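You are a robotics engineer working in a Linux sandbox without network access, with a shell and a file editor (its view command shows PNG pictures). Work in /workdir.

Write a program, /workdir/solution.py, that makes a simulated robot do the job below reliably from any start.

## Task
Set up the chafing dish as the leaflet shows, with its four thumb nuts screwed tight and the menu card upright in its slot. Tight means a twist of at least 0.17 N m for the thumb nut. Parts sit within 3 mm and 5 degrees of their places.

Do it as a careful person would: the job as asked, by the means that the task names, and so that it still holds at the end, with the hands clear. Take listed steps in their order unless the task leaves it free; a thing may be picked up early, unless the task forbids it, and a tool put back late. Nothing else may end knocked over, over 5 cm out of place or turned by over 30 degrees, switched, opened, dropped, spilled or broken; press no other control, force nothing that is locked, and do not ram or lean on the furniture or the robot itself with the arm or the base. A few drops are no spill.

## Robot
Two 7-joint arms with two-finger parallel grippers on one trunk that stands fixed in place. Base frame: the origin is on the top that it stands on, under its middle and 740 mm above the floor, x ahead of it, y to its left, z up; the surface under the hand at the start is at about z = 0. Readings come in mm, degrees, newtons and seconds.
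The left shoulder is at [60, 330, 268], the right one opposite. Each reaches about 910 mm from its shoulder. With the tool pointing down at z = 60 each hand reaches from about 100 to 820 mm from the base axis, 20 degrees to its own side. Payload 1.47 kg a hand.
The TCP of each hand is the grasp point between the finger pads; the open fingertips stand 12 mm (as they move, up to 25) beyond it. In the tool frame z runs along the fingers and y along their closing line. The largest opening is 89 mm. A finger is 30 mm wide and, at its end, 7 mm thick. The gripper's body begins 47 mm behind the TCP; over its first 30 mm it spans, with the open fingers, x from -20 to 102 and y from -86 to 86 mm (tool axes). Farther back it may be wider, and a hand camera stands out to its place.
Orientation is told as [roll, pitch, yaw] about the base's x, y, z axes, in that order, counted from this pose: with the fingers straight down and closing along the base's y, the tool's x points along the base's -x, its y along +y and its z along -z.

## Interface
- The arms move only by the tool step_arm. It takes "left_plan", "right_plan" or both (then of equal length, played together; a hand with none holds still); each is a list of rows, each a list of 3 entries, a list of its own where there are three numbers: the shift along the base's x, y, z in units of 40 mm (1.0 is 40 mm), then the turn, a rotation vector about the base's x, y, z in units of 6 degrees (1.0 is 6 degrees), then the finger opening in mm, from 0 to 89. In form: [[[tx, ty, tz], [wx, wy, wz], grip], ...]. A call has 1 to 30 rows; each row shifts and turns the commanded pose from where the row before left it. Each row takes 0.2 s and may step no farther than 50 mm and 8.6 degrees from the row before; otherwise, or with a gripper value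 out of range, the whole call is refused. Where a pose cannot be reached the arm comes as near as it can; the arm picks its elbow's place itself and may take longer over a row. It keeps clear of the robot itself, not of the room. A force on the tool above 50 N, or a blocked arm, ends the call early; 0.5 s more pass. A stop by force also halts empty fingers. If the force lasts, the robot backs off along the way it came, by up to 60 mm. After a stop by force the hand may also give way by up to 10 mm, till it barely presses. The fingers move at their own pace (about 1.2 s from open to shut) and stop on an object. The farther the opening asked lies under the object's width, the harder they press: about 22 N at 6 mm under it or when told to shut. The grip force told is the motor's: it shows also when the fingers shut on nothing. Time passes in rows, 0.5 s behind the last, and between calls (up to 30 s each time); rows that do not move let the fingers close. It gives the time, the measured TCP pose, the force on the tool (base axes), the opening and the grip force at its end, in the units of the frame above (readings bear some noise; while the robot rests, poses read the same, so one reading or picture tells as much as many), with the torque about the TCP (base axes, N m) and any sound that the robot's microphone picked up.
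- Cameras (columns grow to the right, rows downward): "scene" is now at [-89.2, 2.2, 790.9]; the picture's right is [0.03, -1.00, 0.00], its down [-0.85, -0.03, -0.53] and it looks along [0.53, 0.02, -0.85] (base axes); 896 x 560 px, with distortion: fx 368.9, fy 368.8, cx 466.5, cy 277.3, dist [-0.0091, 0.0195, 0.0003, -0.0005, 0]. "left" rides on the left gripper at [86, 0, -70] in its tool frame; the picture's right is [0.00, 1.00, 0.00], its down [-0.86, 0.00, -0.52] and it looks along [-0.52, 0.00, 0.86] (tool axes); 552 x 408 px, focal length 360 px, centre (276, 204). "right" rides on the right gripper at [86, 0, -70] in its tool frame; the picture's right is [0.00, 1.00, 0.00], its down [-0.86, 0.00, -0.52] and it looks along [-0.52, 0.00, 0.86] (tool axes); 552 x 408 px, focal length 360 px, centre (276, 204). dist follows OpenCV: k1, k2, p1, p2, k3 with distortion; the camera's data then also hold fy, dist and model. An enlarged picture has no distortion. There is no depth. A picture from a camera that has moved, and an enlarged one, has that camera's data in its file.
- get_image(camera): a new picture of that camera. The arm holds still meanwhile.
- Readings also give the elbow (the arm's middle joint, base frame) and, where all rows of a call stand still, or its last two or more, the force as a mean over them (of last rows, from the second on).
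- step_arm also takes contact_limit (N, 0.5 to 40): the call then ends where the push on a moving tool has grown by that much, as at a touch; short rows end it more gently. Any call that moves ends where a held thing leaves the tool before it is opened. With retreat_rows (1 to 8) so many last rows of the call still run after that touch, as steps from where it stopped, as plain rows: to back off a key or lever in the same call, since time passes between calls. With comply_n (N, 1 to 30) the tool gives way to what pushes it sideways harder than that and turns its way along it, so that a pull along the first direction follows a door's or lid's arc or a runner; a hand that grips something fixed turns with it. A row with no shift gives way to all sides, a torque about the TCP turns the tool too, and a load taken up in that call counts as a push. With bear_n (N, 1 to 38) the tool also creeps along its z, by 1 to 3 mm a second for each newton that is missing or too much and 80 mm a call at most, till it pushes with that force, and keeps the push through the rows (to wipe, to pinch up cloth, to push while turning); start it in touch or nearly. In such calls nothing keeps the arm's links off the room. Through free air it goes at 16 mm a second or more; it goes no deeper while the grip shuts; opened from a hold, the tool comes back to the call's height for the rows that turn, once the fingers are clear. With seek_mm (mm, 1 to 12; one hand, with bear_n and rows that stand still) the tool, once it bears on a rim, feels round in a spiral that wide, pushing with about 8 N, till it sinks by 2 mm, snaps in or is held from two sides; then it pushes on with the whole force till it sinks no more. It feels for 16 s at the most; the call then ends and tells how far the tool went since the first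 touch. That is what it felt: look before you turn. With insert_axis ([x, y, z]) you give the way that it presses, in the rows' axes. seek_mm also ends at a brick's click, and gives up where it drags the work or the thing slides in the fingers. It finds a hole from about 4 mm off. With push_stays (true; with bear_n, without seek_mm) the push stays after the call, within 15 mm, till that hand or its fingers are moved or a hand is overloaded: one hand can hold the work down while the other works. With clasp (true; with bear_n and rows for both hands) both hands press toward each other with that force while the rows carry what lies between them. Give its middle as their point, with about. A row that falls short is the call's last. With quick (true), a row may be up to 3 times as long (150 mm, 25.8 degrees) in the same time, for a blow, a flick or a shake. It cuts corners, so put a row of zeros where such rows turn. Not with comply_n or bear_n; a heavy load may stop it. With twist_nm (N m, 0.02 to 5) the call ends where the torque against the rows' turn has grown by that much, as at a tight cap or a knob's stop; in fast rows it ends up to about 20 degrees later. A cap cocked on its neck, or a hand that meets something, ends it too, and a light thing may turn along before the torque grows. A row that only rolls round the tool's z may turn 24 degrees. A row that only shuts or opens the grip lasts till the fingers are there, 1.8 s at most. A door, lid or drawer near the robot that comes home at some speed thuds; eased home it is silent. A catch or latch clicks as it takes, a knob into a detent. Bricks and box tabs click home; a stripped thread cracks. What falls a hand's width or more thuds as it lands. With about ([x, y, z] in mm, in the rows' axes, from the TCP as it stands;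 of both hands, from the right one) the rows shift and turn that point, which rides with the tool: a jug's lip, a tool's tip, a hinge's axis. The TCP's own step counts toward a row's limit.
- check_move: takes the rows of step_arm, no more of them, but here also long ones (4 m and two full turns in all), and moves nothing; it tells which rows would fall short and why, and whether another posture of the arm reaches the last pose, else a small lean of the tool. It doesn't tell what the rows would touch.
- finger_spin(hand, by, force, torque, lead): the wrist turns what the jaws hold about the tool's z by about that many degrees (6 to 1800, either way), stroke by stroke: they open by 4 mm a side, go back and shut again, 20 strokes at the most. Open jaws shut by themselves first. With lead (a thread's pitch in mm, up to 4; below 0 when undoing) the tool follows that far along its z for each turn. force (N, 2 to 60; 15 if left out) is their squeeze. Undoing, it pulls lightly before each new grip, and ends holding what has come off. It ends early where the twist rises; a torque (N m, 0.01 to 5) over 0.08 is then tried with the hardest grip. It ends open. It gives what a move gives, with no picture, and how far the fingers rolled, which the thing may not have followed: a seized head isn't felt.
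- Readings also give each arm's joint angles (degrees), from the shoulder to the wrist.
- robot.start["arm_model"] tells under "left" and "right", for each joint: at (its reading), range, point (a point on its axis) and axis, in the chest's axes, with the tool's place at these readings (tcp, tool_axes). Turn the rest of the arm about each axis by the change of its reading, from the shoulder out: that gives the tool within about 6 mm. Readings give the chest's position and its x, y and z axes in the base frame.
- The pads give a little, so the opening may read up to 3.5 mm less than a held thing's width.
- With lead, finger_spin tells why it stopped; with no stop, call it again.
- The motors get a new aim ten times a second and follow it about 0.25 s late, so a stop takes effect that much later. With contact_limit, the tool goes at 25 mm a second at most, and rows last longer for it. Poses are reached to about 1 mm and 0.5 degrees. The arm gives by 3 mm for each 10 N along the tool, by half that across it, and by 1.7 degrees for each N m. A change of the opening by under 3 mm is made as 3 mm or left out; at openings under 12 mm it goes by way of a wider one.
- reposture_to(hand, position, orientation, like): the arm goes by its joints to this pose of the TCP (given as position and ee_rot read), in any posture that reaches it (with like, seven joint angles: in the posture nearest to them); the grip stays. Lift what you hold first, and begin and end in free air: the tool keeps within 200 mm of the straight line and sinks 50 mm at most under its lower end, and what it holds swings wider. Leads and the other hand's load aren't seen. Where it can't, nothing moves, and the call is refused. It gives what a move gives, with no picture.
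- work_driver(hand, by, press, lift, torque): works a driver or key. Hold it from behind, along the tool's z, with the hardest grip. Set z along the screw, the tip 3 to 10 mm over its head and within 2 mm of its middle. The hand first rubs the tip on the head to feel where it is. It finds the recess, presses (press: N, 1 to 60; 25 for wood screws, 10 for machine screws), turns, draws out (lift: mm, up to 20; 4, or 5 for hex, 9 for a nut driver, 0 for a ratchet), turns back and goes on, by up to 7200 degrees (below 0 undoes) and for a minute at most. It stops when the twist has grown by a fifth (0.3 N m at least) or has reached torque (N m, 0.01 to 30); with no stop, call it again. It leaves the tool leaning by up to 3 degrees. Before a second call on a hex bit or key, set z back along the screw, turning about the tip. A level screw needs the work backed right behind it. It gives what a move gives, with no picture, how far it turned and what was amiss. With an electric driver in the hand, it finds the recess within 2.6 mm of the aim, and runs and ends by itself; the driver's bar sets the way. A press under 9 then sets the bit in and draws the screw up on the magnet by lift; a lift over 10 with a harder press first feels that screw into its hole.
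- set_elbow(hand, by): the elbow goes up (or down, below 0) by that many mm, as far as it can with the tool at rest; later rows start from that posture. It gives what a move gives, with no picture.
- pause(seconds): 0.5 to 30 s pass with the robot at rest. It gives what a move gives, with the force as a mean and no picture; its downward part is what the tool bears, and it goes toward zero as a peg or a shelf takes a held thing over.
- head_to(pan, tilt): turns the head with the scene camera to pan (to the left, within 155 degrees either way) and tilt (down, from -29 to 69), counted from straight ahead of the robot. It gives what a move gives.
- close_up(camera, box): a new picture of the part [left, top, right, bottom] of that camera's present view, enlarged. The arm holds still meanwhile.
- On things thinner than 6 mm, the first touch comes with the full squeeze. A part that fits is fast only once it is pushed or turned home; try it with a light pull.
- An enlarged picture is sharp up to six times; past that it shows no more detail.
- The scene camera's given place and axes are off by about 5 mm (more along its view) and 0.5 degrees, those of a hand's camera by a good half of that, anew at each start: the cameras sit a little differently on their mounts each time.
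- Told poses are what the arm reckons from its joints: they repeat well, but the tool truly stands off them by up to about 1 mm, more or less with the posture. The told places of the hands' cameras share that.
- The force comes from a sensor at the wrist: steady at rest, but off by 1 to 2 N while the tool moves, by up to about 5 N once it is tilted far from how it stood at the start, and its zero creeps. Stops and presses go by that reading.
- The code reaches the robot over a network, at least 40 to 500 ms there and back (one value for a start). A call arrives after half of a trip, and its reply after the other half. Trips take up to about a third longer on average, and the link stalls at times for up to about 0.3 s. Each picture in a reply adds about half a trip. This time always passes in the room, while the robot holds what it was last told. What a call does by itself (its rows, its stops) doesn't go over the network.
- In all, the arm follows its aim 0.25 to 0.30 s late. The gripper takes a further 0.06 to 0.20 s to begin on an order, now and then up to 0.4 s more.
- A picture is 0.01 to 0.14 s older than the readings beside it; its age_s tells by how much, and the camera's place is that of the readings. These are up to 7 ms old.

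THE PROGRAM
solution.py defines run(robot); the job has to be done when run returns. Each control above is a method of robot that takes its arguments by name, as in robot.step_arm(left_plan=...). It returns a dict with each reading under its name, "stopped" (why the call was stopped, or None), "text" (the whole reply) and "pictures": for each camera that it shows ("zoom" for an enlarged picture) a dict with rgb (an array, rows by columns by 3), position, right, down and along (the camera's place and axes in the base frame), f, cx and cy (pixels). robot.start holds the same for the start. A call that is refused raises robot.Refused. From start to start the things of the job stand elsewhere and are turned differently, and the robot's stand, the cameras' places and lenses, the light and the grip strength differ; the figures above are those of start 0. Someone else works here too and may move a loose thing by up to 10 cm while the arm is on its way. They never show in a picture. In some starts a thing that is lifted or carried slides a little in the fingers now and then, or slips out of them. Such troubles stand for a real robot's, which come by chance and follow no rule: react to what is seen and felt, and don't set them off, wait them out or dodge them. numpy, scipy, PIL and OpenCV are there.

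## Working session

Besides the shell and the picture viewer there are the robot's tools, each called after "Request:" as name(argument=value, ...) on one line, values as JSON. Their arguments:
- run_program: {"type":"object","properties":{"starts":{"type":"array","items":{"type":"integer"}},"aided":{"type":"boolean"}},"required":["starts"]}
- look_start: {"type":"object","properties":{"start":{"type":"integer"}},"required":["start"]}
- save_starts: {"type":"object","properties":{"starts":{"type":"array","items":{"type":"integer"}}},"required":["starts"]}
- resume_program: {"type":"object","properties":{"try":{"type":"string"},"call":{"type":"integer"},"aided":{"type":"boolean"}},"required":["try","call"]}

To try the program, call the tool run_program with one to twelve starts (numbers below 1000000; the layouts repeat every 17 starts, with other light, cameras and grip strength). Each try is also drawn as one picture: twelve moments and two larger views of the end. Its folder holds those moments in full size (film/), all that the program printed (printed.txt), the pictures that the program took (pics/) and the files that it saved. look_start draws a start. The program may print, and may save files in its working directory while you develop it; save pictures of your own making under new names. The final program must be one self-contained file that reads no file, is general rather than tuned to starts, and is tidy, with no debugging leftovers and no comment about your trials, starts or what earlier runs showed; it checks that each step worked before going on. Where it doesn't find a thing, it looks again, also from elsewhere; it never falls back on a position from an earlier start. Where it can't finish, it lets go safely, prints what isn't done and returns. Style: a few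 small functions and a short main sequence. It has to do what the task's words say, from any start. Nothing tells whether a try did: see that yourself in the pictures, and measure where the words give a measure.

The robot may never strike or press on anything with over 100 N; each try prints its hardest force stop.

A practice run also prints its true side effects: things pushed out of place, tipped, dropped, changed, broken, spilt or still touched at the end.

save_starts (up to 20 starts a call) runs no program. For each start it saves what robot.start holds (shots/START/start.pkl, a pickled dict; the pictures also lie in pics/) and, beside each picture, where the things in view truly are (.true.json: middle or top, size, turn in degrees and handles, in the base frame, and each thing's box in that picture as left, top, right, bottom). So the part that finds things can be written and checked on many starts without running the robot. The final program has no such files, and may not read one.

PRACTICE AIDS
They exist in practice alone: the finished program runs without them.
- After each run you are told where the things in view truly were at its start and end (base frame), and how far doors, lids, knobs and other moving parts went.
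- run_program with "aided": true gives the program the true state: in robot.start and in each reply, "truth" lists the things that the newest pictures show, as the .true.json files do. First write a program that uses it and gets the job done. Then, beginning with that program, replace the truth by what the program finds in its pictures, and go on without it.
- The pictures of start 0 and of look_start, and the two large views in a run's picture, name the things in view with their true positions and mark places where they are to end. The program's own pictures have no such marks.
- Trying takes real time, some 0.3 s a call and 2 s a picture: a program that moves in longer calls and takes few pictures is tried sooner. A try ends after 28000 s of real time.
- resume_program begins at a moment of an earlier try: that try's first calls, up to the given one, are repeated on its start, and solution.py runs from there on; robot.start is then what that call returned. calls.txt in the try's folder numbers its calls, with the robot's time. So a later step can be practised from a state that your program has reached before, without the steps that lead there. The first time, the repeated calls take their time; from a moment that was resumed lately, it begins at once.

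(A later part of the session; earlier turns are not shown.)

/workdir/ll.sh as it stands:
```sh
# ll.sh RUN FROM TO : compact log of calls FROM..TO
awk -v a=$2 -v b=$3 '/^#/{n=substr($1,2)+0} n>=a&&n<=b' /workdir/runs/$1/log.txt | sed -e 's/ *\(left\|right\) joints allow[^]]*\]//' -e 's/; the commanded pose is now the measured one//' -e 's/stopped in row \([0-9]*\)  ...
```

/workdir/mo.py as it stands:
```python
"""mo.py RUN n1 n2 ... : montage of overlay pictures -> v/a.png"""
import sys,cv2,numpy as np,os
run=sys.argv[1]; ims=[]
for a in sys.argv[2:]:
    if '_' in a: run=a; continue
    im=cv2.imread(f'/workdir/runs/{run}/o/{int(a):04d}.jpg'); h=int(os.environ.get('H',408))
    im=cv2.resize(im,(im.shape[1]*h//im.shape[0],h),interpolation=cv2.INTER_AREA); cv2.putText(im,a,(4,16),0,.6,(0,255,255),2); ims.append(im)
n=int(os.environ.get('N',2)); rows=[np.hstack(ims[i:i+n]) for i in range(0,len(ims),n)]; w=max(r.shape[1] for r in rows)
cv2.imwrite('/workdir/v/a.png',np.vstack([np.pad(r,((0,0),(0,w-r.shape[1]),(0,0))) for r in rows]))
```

Request:
run_program(starts=[1,4,5,9], aided=true)

```text
start 1: the program ran to its end; ended at 318 s after 209 calls; force stops 0; side effects: cd pan is still touched; picture: runs/021_start1/film.png
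truly, at the start (base frame, mm): burner tray middle [567.0, 108.0, 17.0], turned 88.0 degrees; square leg middle [734.0, -37.0, 66.0], turned 95.0 degrees; square leg middle [730.0, 13.0, 66.0], turned 95.0 degrees; square leg middle [726.0, 63.0, 66.0], turned 95.0 degrees; square leg middle [722.0, 113.0, 66.0], turned 95.0 degrees; fuel can middle [759.0, 442.0, 21.0], turned 99.0 degrees; fuel can middle [720.0, 532.0, 21.0], turned 84.0 degrees; pan frame middle [691.0, -251.0, 6.0], turned 90.0 degrees; water pan middle [480.0, -203.0, 35.0], turned 89.0 degrees; food dish middle [474.0, 360.0, 32.0], turned -167.0 degrees; dish lid middle [606.0, 357.0, 16.0], turned -180.0 degrees; food dish middle [416.0, 528.0, 32.0], turned -175.0 degrees; dish lid middle [587.0, 540.0, 16.0], turned -169.0 degrees; menu card middle [714.0, 207.0, 33.0], turned 95.0 degrees; thumb nut middle [762.0, 309.0, 10.0], turned 80.0 degrees; thumb nut middle [687.0, 419.0, 10.0], turned 79.0 degrees
truly, at the end (base frame, mm): burner tray middle [567.0, 108.0, 17.0], turned 88.0 degrees; square leg middle [492.0, -27.0, 73.0], turned 88.0 degrees; square leg middle [500.0, 247.0, 73.0], turned 179.0 degrees; square leg middle [612.0, -30.0, 73.0], turned 88.0 degrees; square leg middle [620.0, 244.0, 73.0], turned 88.0 degrees; fuel can middle [759.0, 442.0, 21.0], turned 99.0 degrees; fuel can middle [720.0, 532.0, 21.0], turned 84.0 degrees; pan frame middle [554.0, 107.0, 118.0], turned 88.0 degrees; water pan middle [554.0, 108.0, 266.0], turned 89.0 degrees; food dish middle [474.0, 360.0, 32.0], turned -167.0 degrees; dish lid middle [606.0, 357.0, 16.0], turned -180.0 degrees; food dish middle [416.0, 528.0, 32.0], turned -175.0 degrees; dish lid middle [587.0, 540.0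, 16.0], turned -169.0 degrees; menu card middle [714.0, 207.0, 33.0], turned 95.0 degrees; thumb nut middle [762.0, 309.0, 10.0], turned 80.0 degrees; thumb nut middle [687.0, 419.0, 10.0], turned 79.0 degrees
EXC Trouble("the pan frame can't be found")

start 4: the program ran to its end; ended at 250 s after 159 calls; force stops 0; side effects: none; picture: runs/021_start4/film.png
truly, at the start (base frame, mm): burner tray middle [556.0, -86.0, 17.0], turned 139.0 degrees; square leg middle [755.0, -72.0, 66.0], turned 135.0 degrees; square leg middle [720.0, -36.0, 66.0], turned 135.0 degrees; square leg middle [685.0, -1.0, 66.0], turned 135.0 degrees; square leg middle [650.0, 35.0, 66.0], turned 135.0 degrees; fuel can middle [424.0, 253.0, 21.0], turned 137.0 degrees; fuel can middle [337.0, 365.0, 21.0], turned 148.0 degrees; pan frame middle [880.0, -277.0, 6.0], turned 135.0 degrees; water pan middle [709.0, -426.0, 35.0], turned 141.0 degrees; food dish middle [285.0, 22.0, 32.0], turned -144.0 degrees; dish lid middle [386.0, 113.0, 16.0], turned -130.0 degrees; food dish middle [117.0, 115.0, 32.0], turned -96.0 degrees; dish lid middle [248.0, 247.0, 16.0], turned -131.0 degrees; menu card middle [583.0, 102.0, 33.0], turned 135.0 degrees; thumb nut middle [544.0, 198.0, 10.0], turned 143.0 degrees; thumb nut middle [486.0, 217.0, 10.0], turned 132.0 degrees
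truly, at the end (base frame, mm): burner tray middle [556.0, -86.0, 17.0], turned 139.0 degrees; square leg middle [406.0, -50.0, 73.0], turned 49.0 degrees; square leg middle [485.0, 41.0, 73.0], turned 49.0 degrees; square leg middle [613.0, -229.0, 73.0], turned 49.0 degrees; square leg middle [692.0, -138.0, 73.0], turned 139.0 degrees; fuel can middle [424.0, 253.0, 21.0], turned 137.0 degrees; fuel can middle [337.0, 365.0, 21.0], turned 148.0 degrees; pan frame middle [549.0, -165.0, 23.0], turned 146.0 degrees; water pan middle [709.0, -426.0, 35.0], turned 141.0 degrees; food dish middle [285.0, 22.0, 32.0], turned -144.0 degrees; dish lid middle [386.0, 113.0, 16.0], turned -130.0 degrees; food dish middle [117.0, 115.0, 32.0], turned -96.0 degrees; dish lid middle [248.0, 247.0, 16.0], turned -131.0 degrees; menu card middle [583.0, 102.0, 33.0], turned 135.0 degrees; thumb nut middle [544.0, 198.0, 10.0], turned 143.0 degrees; thumb nut middle [486.0, 217.0, 10.0], turned 132.0 degrees
EXC Trouble("the pan frame can't be found")

start 5: the program ran to its end; ended at 393 s after 246 calls; force stops 0; side effects: cd dish0 is still touched; picture: runs/021_start5/film.png
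truly, at the start (base frame, mm): burner tray middle [543.0, 113.0, 17.0], turned 91.0 degrees; square leg middle [732.0, -47.0, 66.0], turned 91.0 degrees; square leg middle [732.0, 3.0, 66.0], turned 91.0 degrees; square leg middle [731.0, 53.0, 66.0], turned 91.0 degrees; square leg middle [730.0, 103.0, 66.0], turned 91.0 degrees; fuel can middle [751.0, 449.0, 21.0], turned 85.0 degrees; fuel can middle [759.0, 560.0, 21.0], turned 89.0 degrees; pan frame middle [674.0, -273.0, 6.0], turned 93.0 degrees; water pan middle [476.0, -209.0, 35.0], turned 90.0 degrees; food dish middle [470.0, 366.0, 32.0], turned -180.0 degrees; dish lid middle [601.0, 365.0, 16.0], turned 173.0 degrees; food dish middle [432.0, 527.0, 32.0], turned 177.0 degrees; dish lid middle [563.0, 560.0, 16.0], turned 179.0 degrees; menu card middle [729.0, 198.0, 33.0], turned 91.0 degrees; thumb nut middle [767.0, 320.0, 10.0], turned 88.0 degrees; thumb nut middle [780.0, 370.0, 10.0], turned 93.0 degrees
truly, at the end (base frame, mm): burner tray middle [543.0, 113.0, 17.0], turned 91.0 degrees; square leg middle [475.0, -26.0, 73.0], turned 91.0 degrees; square leg middle [470.0, 248.0, 73.0], turned 1.0 degrees; fuel can middle [751.0, 449.0, 21.0], turned 85.0 degrees; fuel can middle [759.0, 560.0, 21.0], turned 89.0 degrees; pan frame middle [531.0, 113.0, 118.0], turned 91.0 degrees; water pan middle [530.0, 114.0, 116.0], turned 91.0 degrees; food dish middle [532.0, 61.0, 228.0], turned 91.0 degrees; dish lid middle [601.0, 365.0, 16.0], turned 173.0 degrees; food dish middle [531.0, 166.0, 117.0], turned 91.0 degrees; dish lid middle [563.0, 560.0, 16.0], turned 179.0 degrees; menu card middle [729.0, 198.0, 33.0], turned 91.0 degrees; thumb nut middle [767.0, 320.0, 10.0],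 turned 88.0 degrees; thumb nut middle [780.0, 370.0, 10.0], turned 93.0 degrees; thumb nut middle [711.0, 301.0, 10.0], turned 102.0 degrees; thumb nut middle [719.0, 371.0, 10.0], turned 99.0 degrees
EXC Lost('the food dish is not where it should be')

start 9: the program ran to its end; ended at 446 s after 288 calls; force stops 0; side effects: cd dish1 is still touched; picture: runs/021_start9/film.png
truly, at the start (base frame, mm): burner tray middle [528.0, -102.0, 17.0], turned 128.0 degrees; square leg middle [759.0, -58.0, 66.0], turned 131.0 degrees; square leg middle [726.0, -20.0, 66.0], turned 131.0 degrees; square leg middle [694.0, 17.0, 66.0], turned 131.0 degrees; square leg middle [661.0, 55.0, 66.0], turned 131.0 degrees; fuel can middle [438.0, 278.0, 21.0], turned 126.0 degrees; fuel can middle [298.0, 343.0, 21.0], turned 174.0 degrees; pan frame middle [890.0, -272.0, 6.0], turned 138.0 degrees; water pan middle [714.0, -397.0, 35.0], turned 138.0 degrees; food dish middle [275.0, 17.0, 32.0], turned -133.0 degrees; dish lid middle [388.0, 115.0, 16.0], turned -135.0 degrees; food dish middle [95.0, 70.0, 32.0], turned -138.0 degrees; dish lid middle [225.0, 212.0, 16.0], turned -143.0 degrees; menu card middle [599.0, 127.0, 33.0], turned 131.0 degrees; thumb nut middle [527.0, 188.0, 10.0], turned 146.0 degrees; thumb nut middle [487.0, 232.0, 10.0], turned 157.0 degrees
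truly, at the end (base frame, mm): burner tray middle [527.0, -102.0, 17.0], turned 128.0 degrees; square leg middle [386.0, -38.0, 73.0], turned -142.0 degrees; square leg middle [555.0, -254.0, 73.0], turned 38.0 degrees; square leg middle [480.0, 36.0, 73.0], turned 128.0 degrees; square leg middle [650.0, -179.0, 73.0], turned 128.0 degrees; fuel can middle [438.0, 278.0, 21.0], turned 126.0 degrees; fuel can middle [298.0, 343.0, 21.0], turned 174.0 degrees; pan frame middle [519.0, -108.0, 118.0], turned 128.0 degrees; water pan middle [518.0, -107.0, 116.0], turned -51.0 degrees; food dish middle [552.0, -148.0, 117.0], turned 128.0 degrees; dish lid middle [388.0, 115.0, 16.0], turned -135.0 degrees; food dish middle [484.0, -70.0, 226.0], turned 128.0 degrees; dish lid middle [225.0, 212.0, 16.0], turned -143.0 degrees; menu card middle [599.0, 127.0, 33.0], turned 131.0 degrees; thumb nut middle [527.0, 188.0, 10.0], turned 146.0 degrees; thumb nut middle [487.0, 232.0, 10.0], turned 157.0 degrees
EXC Trouble("the water pan can't be found")
```

```bash
cd /workdir; for s in 1 4 5 9; do echo "--- $s"; W=400 sh ll.sh 021_start$s 0 999 | grep -E '^==|FAIL|thud|left the tool|seek' | grep -v -E "SAVED|DONE leg|PLAN leg" | sed 's/ F \[.*gap/ gap/' | cut -c1-190; done
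```

```text
--- 1
 fit rack 6 FAIL q0.30 n393 (714.3 128.0 -0.0|-0.0 0.0 96.9) d [ 1.54 6.24 -0. ] [-0. -0. 3.17] 
#53 l=10x[0 0 0 0 0 0] g0 bear_n=8 seek_mm=3 insert_axis=[0 0 -1]  -> t116.9 [621.2 245.7 103.2] [-0.5 -10.8 -91.3] gap 16.0 27.6 the left tool went since the first touch: [-0.8 -2.3 -19.9] 
#103 l=10x[0 0 0 0 0 0] g0 bear_n=8 seek_mm=3 insert_axis=[0 0 -1]  -> t179.8 [500.1 242.2 103.5] [0.2 23.9 -91.1] gap 16.0 28.1 the left tool went since the first touch: [-0.9 -0.7 -19.7] S
== PLAN pan frame right 16 [-132.25 0 0.7 90] tilt 0 [-5. 37. 0. 82. -0. 61. -5.] 0.1
== DONE pan frame call 160 t 253.7
== PLAN water pan right 1 [-116 0 48 90] tilt 0 [ 1. -6. 0. 133. -0. 53. 3.] 0.0
== PRINT the water pan sits badly
== PLAN water pan right 0 [-116 0 48 90] tilt 0 [33. 23. 0. 82. 0. 75. 35.] 0.0
 fit pan frame 1 FAIL q0.17 n63 (556.0 106.6 112.0|0.0 0.0 88.2) d [ 1.85 -2.74 0. ] [-0. -0. -0.19] err[ 2. -0.4 -0. ] yaw0.2 tilt0
== PRINT the pan frame is not where it should be
--- 4
== PLAN pan frame right 60 [132.25 0 0.7 90] tilt 24 [ 8. 47. 0. 72. 21. 44. -50.] 0.3
== LEANT
== LEANT
== LEANT
#145 rep right [39 -13 0 136 9 34 -17]  -> t223.9 [402.9 -37.7 206.5] [27.5 23.9 -120.1] gap 8.8 1.6 stopped (right hand): the held thing left the tool
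== PRINT the pan frame has slipped
--- 5
#52 l=10x[0 0 0 0 0 0] g0 bear_n=8 seek_mm=3 insert_axis=[0 0 -1]  -> t131.1 [583.4 251.8 117.4] [1.1 13.0 -178.2] gap 16.0 27.1 the left tool went since the first touch: [-3.3 2.5 -0.8]
== PLAN pan frame right 29 [-132.25 0 0.7 90] tilt 0 [-7. 35. 0. 85. 0. 60. -9.] 0.2
== DONE pan frame call 160 t 279.3
== PLAN water pan right 6 [-116 0 48 90] tilt 0 [ 21. -7. -20. 133. -3. 53. 3.] 0.0
 fit water pan 1 FAIL q0.42 n76 (479.7 -205.2 0.0|-0.0 -0.0 87.6) d [ 3.45 2.98 -0. ] [ 0. -0. -2.45] err[3.7 3.8 0. ] yaw-2.4 tilt0
== PRINT the water pan is not where it should be
== PLAN water pan right 6 [-116 0 48 90] tilt 0 [ 21. -7. -20. 133. -3. 53. 3.] 0.0
== DONE water pan call 198 t 330.2
== PLAN food dish left 1 [-49 0 46 90] tilt 0 [-25. 3. 0. 123. -0. 54. 62.] 0.0
== DONE food dish call 227 t 368.9
== PLAN food dish left 9 [0 67 46 180] tilt 0 [-14. -5. 0. 132. 0. 53. -14.] 0.0
 load food dish FAIL q0.37 n43 (528.9 58.3 143.8|-0.1 -0.1 -88.9) d [0. 0. 0.] [0. 0. 0.] err[-2.1 -2.6 -2.2] yaw0.1 tilt8
== PRINT the food dish is not where it should be
 load food dish FAIL q0.41 n43 (530.3 58.8 193.1|0.0 -0.1 -88.9) d [0. 0. 0.] [0. 0. 0.] err[-1.7 -2.2 -2.9] yaw0.1 tilt8
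--- 9
#52 r=10x[0 0 0 0 0 0] g0 bear_n=8 seek_mm=3 insert_axis=[0 0 -1]  -> t104.3 [650.0 -181.9 117.6] [-0.5 12.9 -142.5] gap 16.0 28.2 the right tool went since the first touch: [-0.5 -1.8 -19.8
#106 l=10x[0 0 0 0 0 0] g0 bear_n=8 seek_mm=3 insert_axis=[0 0 -1]  -> t185.8 [479.8 36.1 101.9] [-0.3 11.5 128.3] gap 16.0 28.0 the left tool went since the first touch: [-2.2 -1.0 -0.9]
== PLAN pan frame right 56 [132.25 0 0.7 90] tilt 24 [ 7. 49. 0. 68. 22. 47. -54.] 0.2
== DONE pan frame call 166 t 266.2
== PLAN water pan right 1 [116 0 48 90] tilt 0 [ 1. 22. 0. 98. 0. 61. -47.] 0.0
 fit water pan 1 FAIL q0.01 n56 (720.0 -390.6 0.0|-0.0 0.0 139.8) d [ 5.05 5.98 -0. ] [0. 0. 1.92] err[ 29. -42.6 0. ] yaw1.8 tilt0
== PRINT the water pan is not where it should be
== PLAN water pan right 33 [-116 0 48 270] tilt 24 [-14. 46. 0. 63. 24. 61. 108.] 0.1
== DONE water pan call 205 t 317.9
== PLAN food dish right 2 [-49 0 46 270] tilt 0 [ 60. -17. 0. 144. -0. 53. -78.] 0.1
#231 r=10x[0 0 0 0 0 0] g0 bear_n=8 seek_mm=3 insert_axis=[0 0 -1]  -> t368.8 [519.6 -105.7 155.1] [1.8 -1.3 -140.9] gap 4.2 26.1 the right tool went since the first touch: [-1.2 2.5 -0.9]
== PRINT the food dish sits badly
== PLAN food dish right 8 [0 67 46 180] tilt 0 [23. 22. 0. 83. -0. 75. 74.] 0.2
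== DONE food dish call 266 t 414.3
== PLAN food dish right 28 [0 -67 46 180] tilt 24 [ 70. 0. 0. 125. 11. 77. 23.] 0.6
 fit water pan 1 FAIL q0.16 n38 (518.5 -108.6 81.0|0.0 -0.0 -51.6) d [-0. -0. -0.] [ 0. -0. -0.08] err[ 0.5 -1.6 -0. ] yaw-0.6 tilt0
== PRINT the water pan is not where it should be
```

```bash
cd /workdir; export OMP_NUM_THREADS=1; for s in 1 5 9; do grep -B1 FAIL runs/021_start$s/log.txt | grep -o '^#[0-9]*' | tr '\n' ' '; echo; done; sh ll.sh 021_start1 170 202 | grep -E "fit|load|STOP" | cut -c1-170; ls runs/021_start1/o | tail -14 | tr '\n' ' '
```

```text
#27 #202 
#167 #243 #246 
#173 #281 
 fit water pan 1 OK q0.87 n35 (480.0 -202.1 0.2|0.0 -0.1 88.7) d [-0.83 0.6 0.17] [ 0.08 -0. -0.01] err[ 0. -0.2 0.2] yaw-0.3 tilt0
 fit pan frame 1 OK q0.84 n35 (555.2 109.2 112.0|-0.0 -0.0 88.4) d [ 0.09 0.22 -0. ] [ 0. -0. -0.28] err[ 0.2 -0.8 -0. ] yaw-0.6 tilt0
 load water pan OK q0.84 n35 (555.6 106.5 184.3|0.1 0.1 88.8) d [-0.01 -0.01 0. ] [ 0. -0.01 -0.01] err[-0.4 0.6 2.3] yaw-0.2 tilt1
 fit pan frame 1 OK q0.88 n29 (556.1 109.1 112.0|-0.0 -0.0 88.4) d [ 0.91 -0.13 -0. ] [ 0. -0. 0.] err[ 1.1 -0.9 -0. ] yaw-0.6 tilt0
 load water pan OK q0.89 n34 (554.4 109.6 139.9|0.4 0.7 88.5) d [-0.36 -0.91 -1.86] [-0.81 0.26 0.2 ] err[-0.3 -0. -0.1] yaw0.5 tilt1
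 fit pan frame 1 OK q0.88 n72 (554.2 109.3 112.0|0.0 0.0 88.4) d [-1.9 0.22 0. ] [-0. 0. -0.04] err[-0.8 -0.7 -0. ] yaw-0.6 tilt0
 fit water pan 1 OK q0.74 n117 (556.6 107.6 81.4|0.3 0.0 88.2) d [ 2.45 -1.69 0.44] [-0.02 0.26 -0.16] err[ 0.8 -0.4 0.4] yaw0.2 tilt0
 fit water pan 1 OK q0.72 n112 (556.4 107.6 81.4|0.3 0.0 88.1) d [-0.2 0.02 0. ] [-0. 0. -0.14] err[ 0.6 -0.3 0.4] yaw0.1 tilt0
 fit water pan 1 OK q0.88 n56 (556.7 107.8 81.4|0.3 0.0 88.0) d [0.32 0.12 0. ] [ 0. 0. -0.1] err[ 0.9 -0.2 0.4] yaw0.0 tilt0
 fit water pan 1 OK q0.86 n34 (556.2 107.3 81.5|0.3 0.0 87.7) d [-0.52 -0.51 0.03] [ 0.02 -0. -0.26] err[0.4 0.3 0.5] yaw-0.3 tilt0
 fit pan frame 1 FAIL q0.17 n63 (556.0 106.6 112.0|0.0 0.0 88.2) d [ 1.85 -2.74 0. ] [-0. -0. -0.19] err[ 2. -0.4 -0. ] yaw0.2 tilt0
0193.jpg 0193_pan.pkl 0195.jpg 0195_pan.pkl 0198.jpg 0198_pan.pkl 0202.jpg 0202_frame.pkl 0205.jpg 0205_load.pkl 0206.jpg 0206_detect.pkl 0208.jpg 0208_detect.pkl 
```

```bash
cd /workdir; export OMP_NUM_THREADS=1; ls runs/021_start1/o | tail -18 | head -4; N=3 H=330 python hits.py 021_start1/o/0190_f 021_start1/o/0190_p 021_start1/o/0202_f 021_start5/o/0167_p 021_start5/o/0243_l 021_start9/o/0281_p;  sh ll.sh 021_start9 222 240 | grep -E "fit|load|STOP" | cut -c1-170
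```

```text
0180_load.pkl
0186.jpg
0186_frame.pkl
0186_pan.pkl
 fit water pan 1 OK q0.72 n94 (516.9 -107.0 81.0|0.0 -0.0 -51.4) d [-0.41 -0.1 -0. ] [ 0. -0. -0.02] err[-0.1 1. -0. ] yaw0.6 tilt0
 load food dish OK q0.75 n48 (550.0 -148.1 145.5|0.2 -0.0 -51.3) d [0.21 0.48 0.36] [ 0.36 -0.17 0.04] err[ 0.9 -0.1 1.5] yaw-0.3 tilt1
#229 r=17x[ 0. 0. -49.5 0. 0. 0. ] g0 contact_limit=6  -> t350.1 [520.1 -108.3 156.1] [1.9 -1.0 -140.9] F [-0.1 0.2 -1.4] gap 4.2 26.1 STOP17 touch; the commanded pose no
#230 r=2x[ 0. 0. -5. 0. 0. 0.] g0 contact_limit=6  -> t351.5 [520.1 -108.2 155.8] [1.7 -1.0 -141.3] F [0.3 0.4 -1.6] gap 4.2 26.2 STOP2 touch; the commanded pose now lies
#232 r=2x[ 0. 0. -3.9 0. 0. 0. ] g0 contact_limit=6  -> t370.1 [519.3 -105.2 155.1] [1.9 -1.3 -141.3] F [0.1 -0.2 -1.8] gap 4.2 25.7 STOP2 touch; the commanded pose now l
 fit water pan 1 OK q0.62 n116 (517.9 -107.0 81.0|0.0 -0.0 -51.4) d [ 0.97 0.05 -0. ] [ 0. -0. 0.02] err[ 0.9 1. -0. ] yaw-0.4 tilt0
 fit food dish 1 OK q0.67 n104 (548.8 -145.1 84.4|-0.1 -0.1 -51.2) d [-2.18 3.32 0.39] [-0.14 0.04 0.26] err[ 0.8 -0. -0.6] yaw-0.2 tilt0Traceback (most recent call last):
  File "/workdir/hits.py", line 18, in <module>
    if __name__=='__main__': mont([im for f in sys.argv[1:] for im in redo(f)],int(os.environ.get('N',2)),int(os.environ.get('H',408)))
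                                                                      ~~~~^^^
  File "/workdir/hits.py", line 5, in redo
    d=rec(f if f[0]=='r' else glob.glob(f'runs/{f}*.pkl')[0]); k={**d['k'],**kw}; solids=[s for p in d['others'] for s in p.solids]
                              ~~~~~~~~~~~~~~~~~~~~~~~~~~~^^^
IndexError: list index out of range
```

View /workdir/v/a.png

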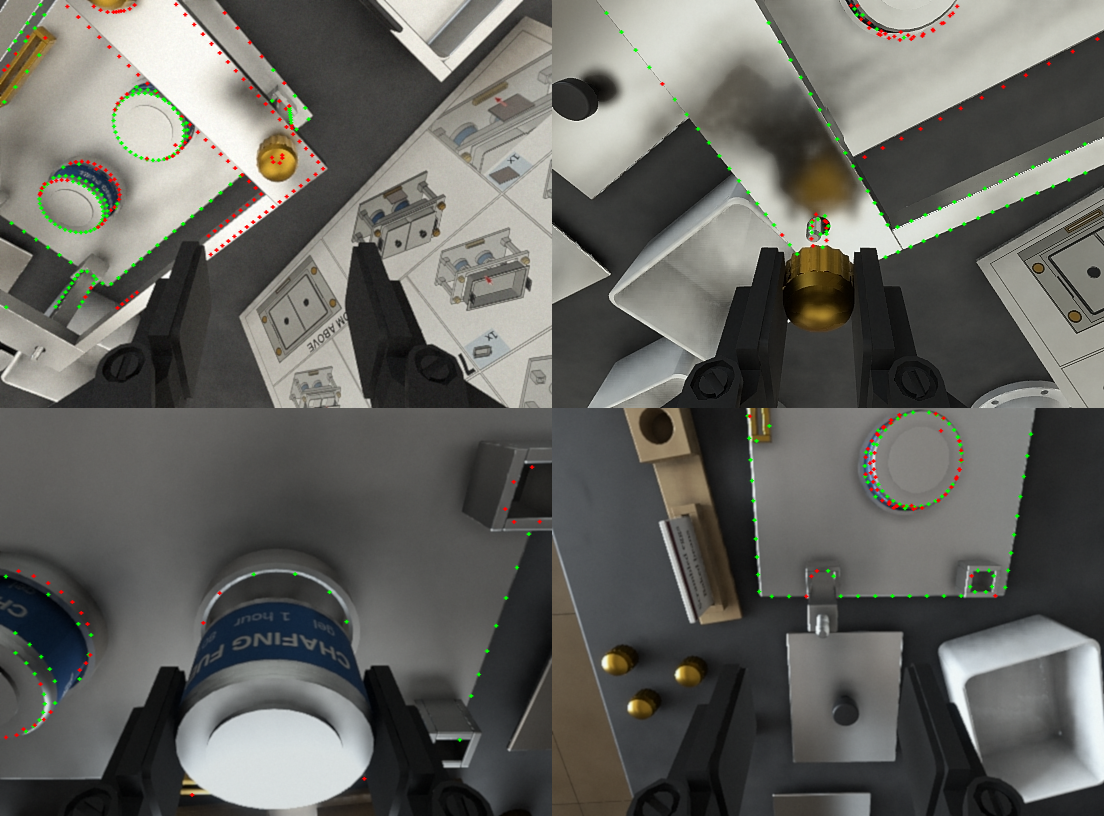

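```bash
cd /workdir; export OMP_NUM_THREADS=1; N=3 H=330 python hits.py 021_start1/o/0186_f 021_start1/o/0186_p 021_start1/o/0202_f 021_start5/o/0167_p 021_start5/o/0243_l 021_start9/o/0281_p
```

```text
021_start1/o/0186_f q0.88 66/72 (554.2 109.3 112.0|0.0 0.0 88.4) [-1.9   0.22  0.  ] [-0.    0.   -0.04]
021_start1/o/0186_p q0.74 83/108 (556.6 107.6 81.4|0.3 0.0 88.2) [ 2.45 -1.69  0.44] [-0.02  0.26 -0.16]
021_start1/o/0202_f q0.17 32/63 (556.0 106.6 112.0|0.0 0.0 88.2) [ 1.85 -2.74  0.  ] [-0.   -0.   -0.19]
021_start5/o/0167_p q0.42 35/76 (479.7 -205.2 0.0|-0.0 -0.0 87.6) [ 3.45  2.98 -0.  ] [ 0.   -0.   -2.45]
021_start5/o/0243_l q0.47 20/40 (529.3 55.9 144.0|0.2 -1.5 -88.1) [ 0.43 -2.45  0.21] [-1.44 -0.37  0.82]
021_start9/o/0281_p q0.16 34/38 (518.5 -108.6 81.0|0.0 -0.0 -51.6) [-0. -0. -0.] [ 0.   -0.   -0.08]
```

View /workdir/v/a.png

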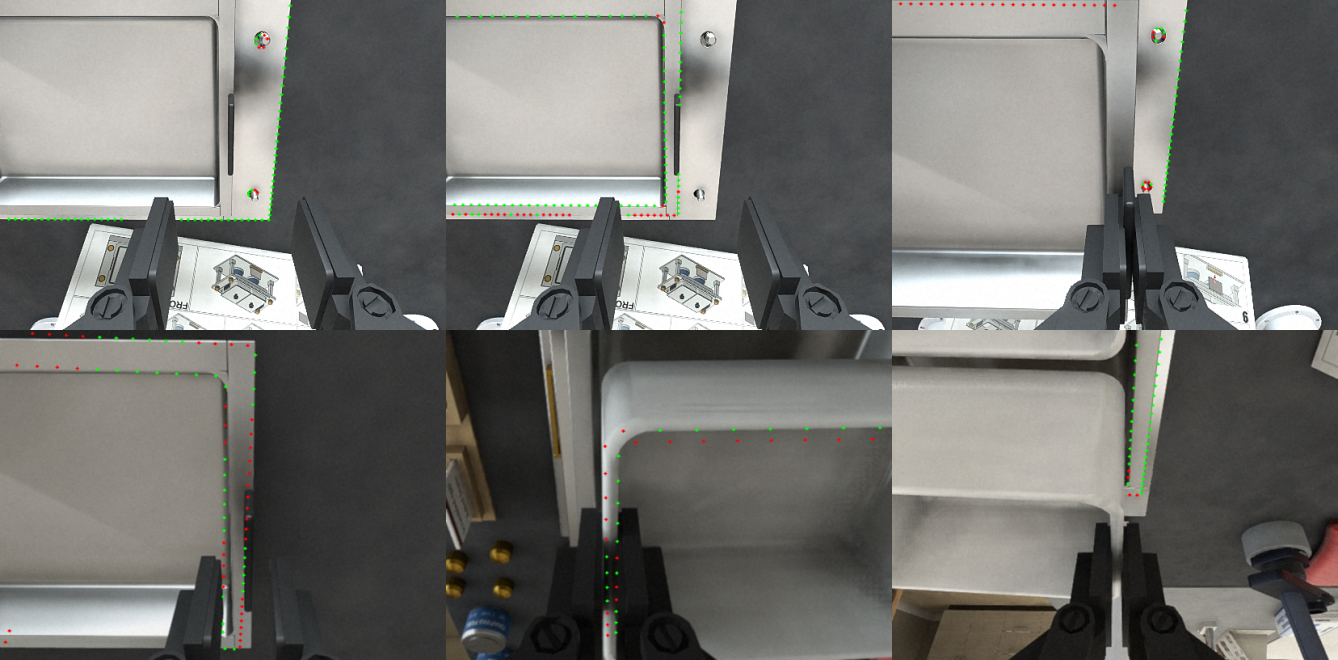

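```bash
cd /workdir; W=330 sh ll.sh 021_start4 138 147 | grep "^#" | sed 's/ F \[[^]]*\]//'; ls runs/021_start4/o | tail -6 | tr '\n' ' '; H=480 python mo.py 021_start4 $(ls runs/021_start4/o/*.jpg | tail -3 | head -2 | sed 's/.*\/0*\([0-9]*\).jpg/\1/')
```

```text
#138 r=2x[ -0.8 0.9 -22.4 -0.1 0.1 0.1] g56 contact_limit=6  -> t210.3 [784.8 -183.3 28.4] [-0.1 24.1 -135.4] gap 55.2 0.1 the right upper arm leant on something up to 10 N
#139 r=1x[0 0 0 0 0 0] g0  -> t212.3 [785.1 -183.4 29.3] [0.2 24.1 -135.3] gap 40.8 27.1 the right upper arm leant on something up to 13 N
#140 pic right
#141 r=3x[ 0. 0. 35. 0. 0. 0.] g0  -> t214.6 [785.4 -184.3 63.8] [-0.1 24.0 -135.0] gap 40.8 27.8 the right upper arm leant on something up to 7 N
#142 rep right [16 31 0 94 -104 32 42]  -> t218.8 [784.9 -184.2 235.2] [67.3 11.1 -112.1] gap 41.5 28.0
#143 rep right [62 1 0 134 -84 64 53]  -> t220.6 [448.0 -9.2 235.7] [67.5 11.2 -108.0] gap 41.5 28.2
#144 rep right [57 -2 4 134 -84 67 52]  -> t221.9 [453.5 -20.2 266.8] [70.4 13.5 -109.8] gap 41.5 28.1
#145 rep right [39 -13 0 136 9 34 -17]  -> t223.9 [402.9 -37.7 206.5] [27.5 23.9 -120.1] gap 8.8 1.6 stopped (right hand): the held thing left the tool
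#146 r=6x[0 0 0 0 0 0] g0  -> t225.8 [401.4 -36.8 205.3] [27.5 23.7 -119.9] gap 0.0 22.5
#147 r=1x[0 0 0 0 0 0] g9  -> t227.1 [401.4 -36.8 205.3] [27.5 23.7 -119.9] gap 10.0 0.1
0151.jpg 0151_detect.pkl 0153.jpg 0153_detect.pkl 0157.jpg 0157_detect.pkl 
```

View /workdir/v/a.png

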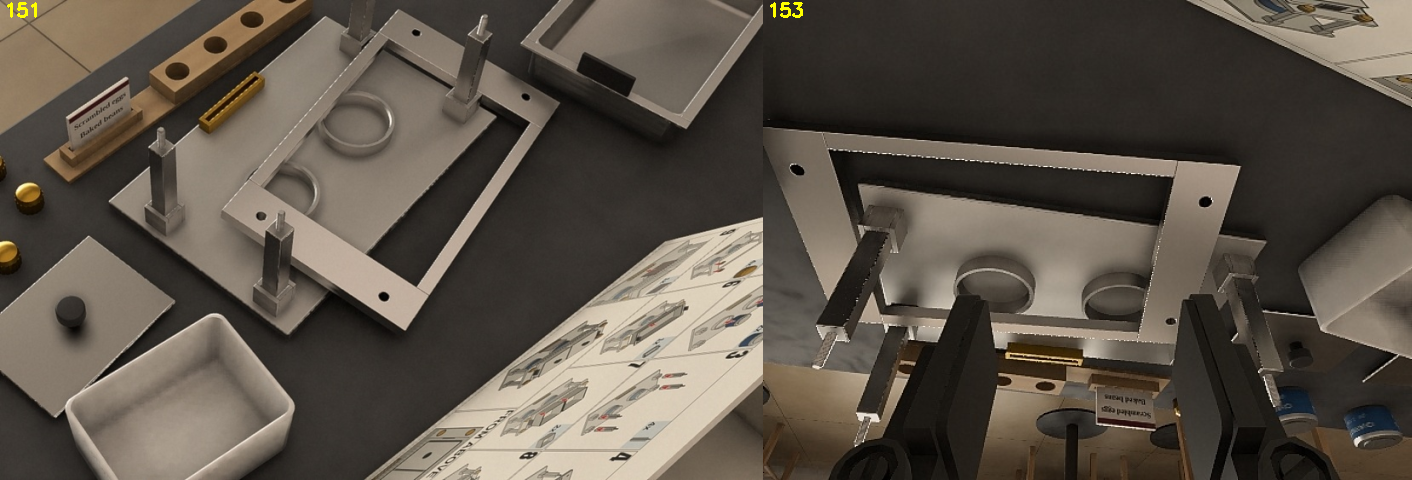

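```bash
cd /workdir && wc -l src/* && cat build.sh && cat src/a_geometry.py src/b_parts.py
```

```text
   70 src/a_geometry.py
  174 src/b_parts.py
  189 src/c_vision.py
  110 src/d_reach.py
  184 src/e_robot.py
  158 src/f_finding.py
  205 src/g_handling.py
  141 src/h_steps.py
   56 src/i_job.py
 1287 total
cd /workdir; cat src/[a-z]_*.py > prog.py
"""Sets up the chafing dish in the leaflet's order.

Parts are found by fitting their edges in the pictures, carried along paths that are checked against
a model of the table, set down by touch and then looked at again. Units: mm, degrees, newtons.
"""
from dataclasses import dataclass, field
from itertools import product

import cv2
import numpy as np
from scipy.ndimage import gaussian_filter1d
from scipy.spatial.transform import Rotation


class Trouble(Exception):
    """A step didn't work out."""


# ---------------------------------------------------------------- poses

EYE = np.eye(4)
DOWN = np.diag([-1.0, 1, -1, 1])
CORNERS = list(product((-1, 1), (-1, 1)))
inv, norm = np.linalg.inv, np.linalg.norm


def pose(x=0, y=0, z=0, yaw=0, pitch=0, roll=0):
    T = np.eye(4)
    T[:3, :3] = Rotation.from_euler("xyz", [roll, pitch, yaw], degrees=True).as_matrix()
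    T[:3, 3] = x, y, z
    return T


def from_axes(x, y, z, origin):
    T = np.eye(4)
    T[:3] = np.transpose([x, y, z, origin])
    return T


def from_twist(twist):
    return from_axes(*cv2.Rodrigues(np.radians(twist[3:]))[0].T, twist[:3])


def apply(T, points):
    return np.asarray(points) @ T[:3, :3].T + T[:3, 3]


def shifted(T, x=0, y=0, z=0):
    T = T.copy()
    T[:3, 3] += x, y, z
    return T


def turn_between(A, B):
    """The rotation vector, in base axes, that turns pose A into pose B."""
    return np.degrees(cv2.Rodrigues(B[:3, :3] @ A[:3, :3].T)[0].ravel())


def distance(A, B):
    return norm(A[:3, 3] - B[:3, 3])


def heading(vector):
    return np.degrees(np.arctan2(vector[1], vector[0]))


def lean(T):
    return np.degrees(np.arccos(np.clip(T[2, 2], -1, 1)))


# ---------------------------------------------------------------- the kit

GREY, YELLOW = 0, 1


def edge_rows(points, tangents, sign, channel):
    """Edge samples; sign tells whether the inside is higher (1) or lower (-1) in the channel, or either (0)."""
    tangents = tangents / norm(tangents, axis=1)[:, None]
    return np.c_[points, tangents, np.full(len(points), sign), np.full(len(points), channel)]


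def outline(corners, count, sign, channel=GREY):
    """Samples spread evenly round a polygon that runs anticlockwise as the camera sees it."""
    sides = np.roll(corners, -1, 0) - corners
    lengths = norm(sides, axis=1)
    along = (np.arange(count) + 0.5) / count * lengths.sum()
    i = np.searchsorted(lengths.cumsum(), along)
    part = 1 - (lengths.cumsum()[i] - along) / lengths[i]
    return edge_rows(corners[i] + part[:, None] * sides[i], sides[i], sign, channel)


def oblong(width, depth, z, x=0, y=0):
    return np.array([[x + a * width / 2, y + b * depth / 2, z] for a, b in ((-1, -1), (1, -1), (1, 1), (-1, 1))])


def circle(radius, z, x=0, y=0):
    a = np.radians(np.arange(0, 360, 10))
    return np.c_[x + radius * np.cos(a), y + radius * np.sin(a), np.full(len(a), z)]


def block(width, depth, foot, top, x=0, y=0, frame=EYE):
    return frame @ pose(x, y, (foot + top) / 2), np.array([width, depth, top - foot]) / 2


def disc(radius, foot, top, x=0):
    return [block(1.9 * radius, 1.1 * radius, foot, top, frame=pose(x, yaw=yaw)) for yaw in (0, 60, 120)]


def walls(width, depth, thick, foot, top, x=0, y=0):
    return ([block(thick, depth, foot, top, x + s * (width - thick) / 2, y) for s in (-1, 1)]
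            + [block(width, thick, foot, top, x, y + s * (depth - thick) / 2) for s in (-1, 1)])


@dataclass(frozen=True)
class Hold:
    """Where the fingers may take a part: a spot, the lowest level they reach and the way they close."""
    x: float
    y: float
    low: float
    yaw: float
    width: float
    cost: float = 0


@dataclass(eq=False)
class Kind:
    name: str
    size: float
    period: int                                     # it looks the same after this turn; 0 if round
    edges: list
    solids: list
    hulls: list = field(default_factory=list)       # convex bodies seen by their silhouettes
    holds: list = field(default_factory=list)
    tint: float = -1                                # the least yellowness of its middle


@dataclass(eq=False)
class Part:
    kind: Kind
    pose: np.ndarray
    base: "Part" = None                             # the part that it sits in or on

    @property
    def root(self):
        return self.base.root if self.base else self

    @property
    def solids(self):
        return [(self.pose @ frame, half) for frame, half in self.kind.solids]

    @property
    def corners(self):
        return np.vstack([apply(frame, list(product(*zip(-half, half)))) for frame, half in self.solids])

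    def moved(self, move):
        return Part(self.kind, move @ self.pose)


def turns_of(kind):
    """The turns about its upright axis after which a part looks the same."""
    return range(0, 360, kind.period or 15)


def all_round(low, width, step=15, cost=0):
    return [Hold(0, 0, low, yaw, width, cost) for yaw in range(0, 360, step)]


def both_ways(x, y, low, yaw, width, cost=0):
    return [Hold(s * x, s * y, low, yaw + flip, width, cost) for s in (-1, 1) for flip in (0, 180)]


SOCKETS = [(137 * a, 60 * b) for a, b in CORNERS]
BOARD = pose(roll=60) @ pose(y=151.5)

TRAY = Kind(
    "burner tray", 310, 360,
    edges=[outline(oblong(310, 202, 12, y=-11), 144, 1), outline(oblong(80, 12.8, 24, y=-102), 10, 1, YELLOW)]
    + [outline(oblong(16.6, 16.6, 34, x, y), 8, -1) for x, y in SOCKETS]
    + [outline(circle(30.5, 24, x), 12, -1) for x in (-55, 55)],
    solids=[block(310, 202, 0, 12, y=-11)] + walls(80, 12.8, 4, 12, 24, y=-102)
    + [wall for x, y in SOCKETS for wall in walls(24.6, 24.6, 4, 12, 34, x, y)])
CAN = Kind(
    "fuel can", 58, 0,
    edges=[outline(circle(27.75, 39.8), 36, 0), outline(circle(29.4, 4.5), 32, -1, YELLOW),
           outline(circle(29.4, 35), 32, 1, YELLOW)],
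    solids=disc(29, 0, 40),
    holds=all_round(17, 58))
LEG = Kind(
    "leg", 60, 90,
    edges=[outline(oblong(15.7, 15.7, 100), 20, 0)],
    hulls=[(np.r_[oblong(15.8, 15.8, 0), oblong(15.8, 15.8, 100)], 40, 0, GREY),
           (np.r_[circle(3.1, 104), circle(3.1, 120.2), circle(2.1, 121.2)], 12, 0, GREY)],
    solids=[block(16, 16, 0, 100), block(6, 6, 100, 121)],
    holds=all_round(64, 16, 90) + all_round(79, 16, 90, 6))
FRAME = Kind(
    "pan frame", 306, 180,
    edges=[outline(oblong(306, 178, 12), 160, 1), outline(oblong(223, 153, 12), 120, -1)]
    + [outline(circle(3.9, 12, x, y), 8, -1) for x, y in SOCKETS],
    solids=[block(41.5, 178, 0, 12, x=s * 132.25) for s in (-1, 1)]
    + [block(223, 12.5, 0, 12, y=s * 82.75) for s in (-1, 1)],
    holds=both_ways(132.25, 0, -8, 90, 41.5) + both_ways(132.25, 0, 0.7, 90, 41.5, 15))
NUT = Kind(
    "thumb nut", 25, 0,
    edges=[],
    hulls=[(np.r_[circle(12.3, 0), circle(12.3, 13), circle(10, 16.8), circle(3, 20)], 32, 1, YELLOW)],
    solids=disc(12.5, 0, 19),
    holds=all_round(2.5, 24.5), tint=0.33)
PAN = Kind(
    "water pan", 236, 180,
    edges=[outline(oblong(236, 166, 46), 140, 1), outline(oblong(215, 145, 46), 100, 0)],
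    solids=walls(220, 150, 3, 0, 43) + walls(236, 166, 11, 43, 46) + [block(220, 150, 0, 3)]
    + [block(4, 50, 46, 70, x=s * 116) for s in (-1, 1)],
    holds=both_ways(116, 0, 48, 90, 4))
DISH = Kind(
    "food dish", 138, 180,
    edges=[outline(oblong(101.5, 137.5, 63.5), 56, 1), outline(oblong(95, 131, 63.5), 56, -1)],
    solids=walls(102, 138, 3.5, 0, 64) + [block(102, 138, 0, 3)],
    holds=both_ways(49, 0, 46, 90, 4) + both_ways(0, 67, 46, 0, 4, 8))
LID = Kind(
    "dish lid", 138, 180,
    edges=[outline(oblong(100, 138, 8), 56, 1)],
    hulls=[(np.r_[circle(12, 20), circle(12, 30)], 20, -1, GREY)],
    solids=[block(100, 138, 5, 8)] + disc(12, 8, 31),
    holds=all_round(13, 24))
CARD = Kind(
    "menu card", 70, 180,
    edges=[outline(oblong(69, 4, 55), 24, 1)],
    hulls=[(np.r_[oblong(70, 4, 0), oblong(70, 4, 55)], 48, 1, GREY)],
    solids=[block(70, 4, 0, 55)],
    holds=[Hold(0, 0, low, yaw, 4, cost) for low, cost in ((43, 0), (46, 10), (49, 30)) for yaw in (0, 180)])
RACK = Kind(
    "rack", 320, 360,
    edges=[outline(oblong(320, 36, 5, x=-10), 64, 1, YELLOW)],
    hulls=[(np.r_[oblong(190, 36, 0, x=-75), oblong(190, 36, 25, x=-75)], 40, 1, YELLOW)],
    solids=[block(320, 36, 0, 5, x=-10), block(190, 36, 5, 25, x=-75), block(86, 18, 5, 17, x=95)])
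EASEL = Kind(
    "leaflet", 426, 360,
    edges=[outline(apply(BOARD, oblong(426, 303, 0)), 72, 1), outline(oblong(426, 193, 3, y=96.5), 48, 1)],
    solids=[block(426, 303, -3, 0, frame=BOARD), block(426, 193, 0, 3, y=96.5)])

IN_RACK = [Part(CARD, pose(95, 0, 5))] + [Part(LEG, pose(-50 * i, 0, 5)) for i in range(4)]
KIT = {TRAY: 1, EASEL: 1, RACK: 1, FRAME: 1, PAN: 1, DISH: 2, LID: 2, CAN: 2, NUT: 4}
```

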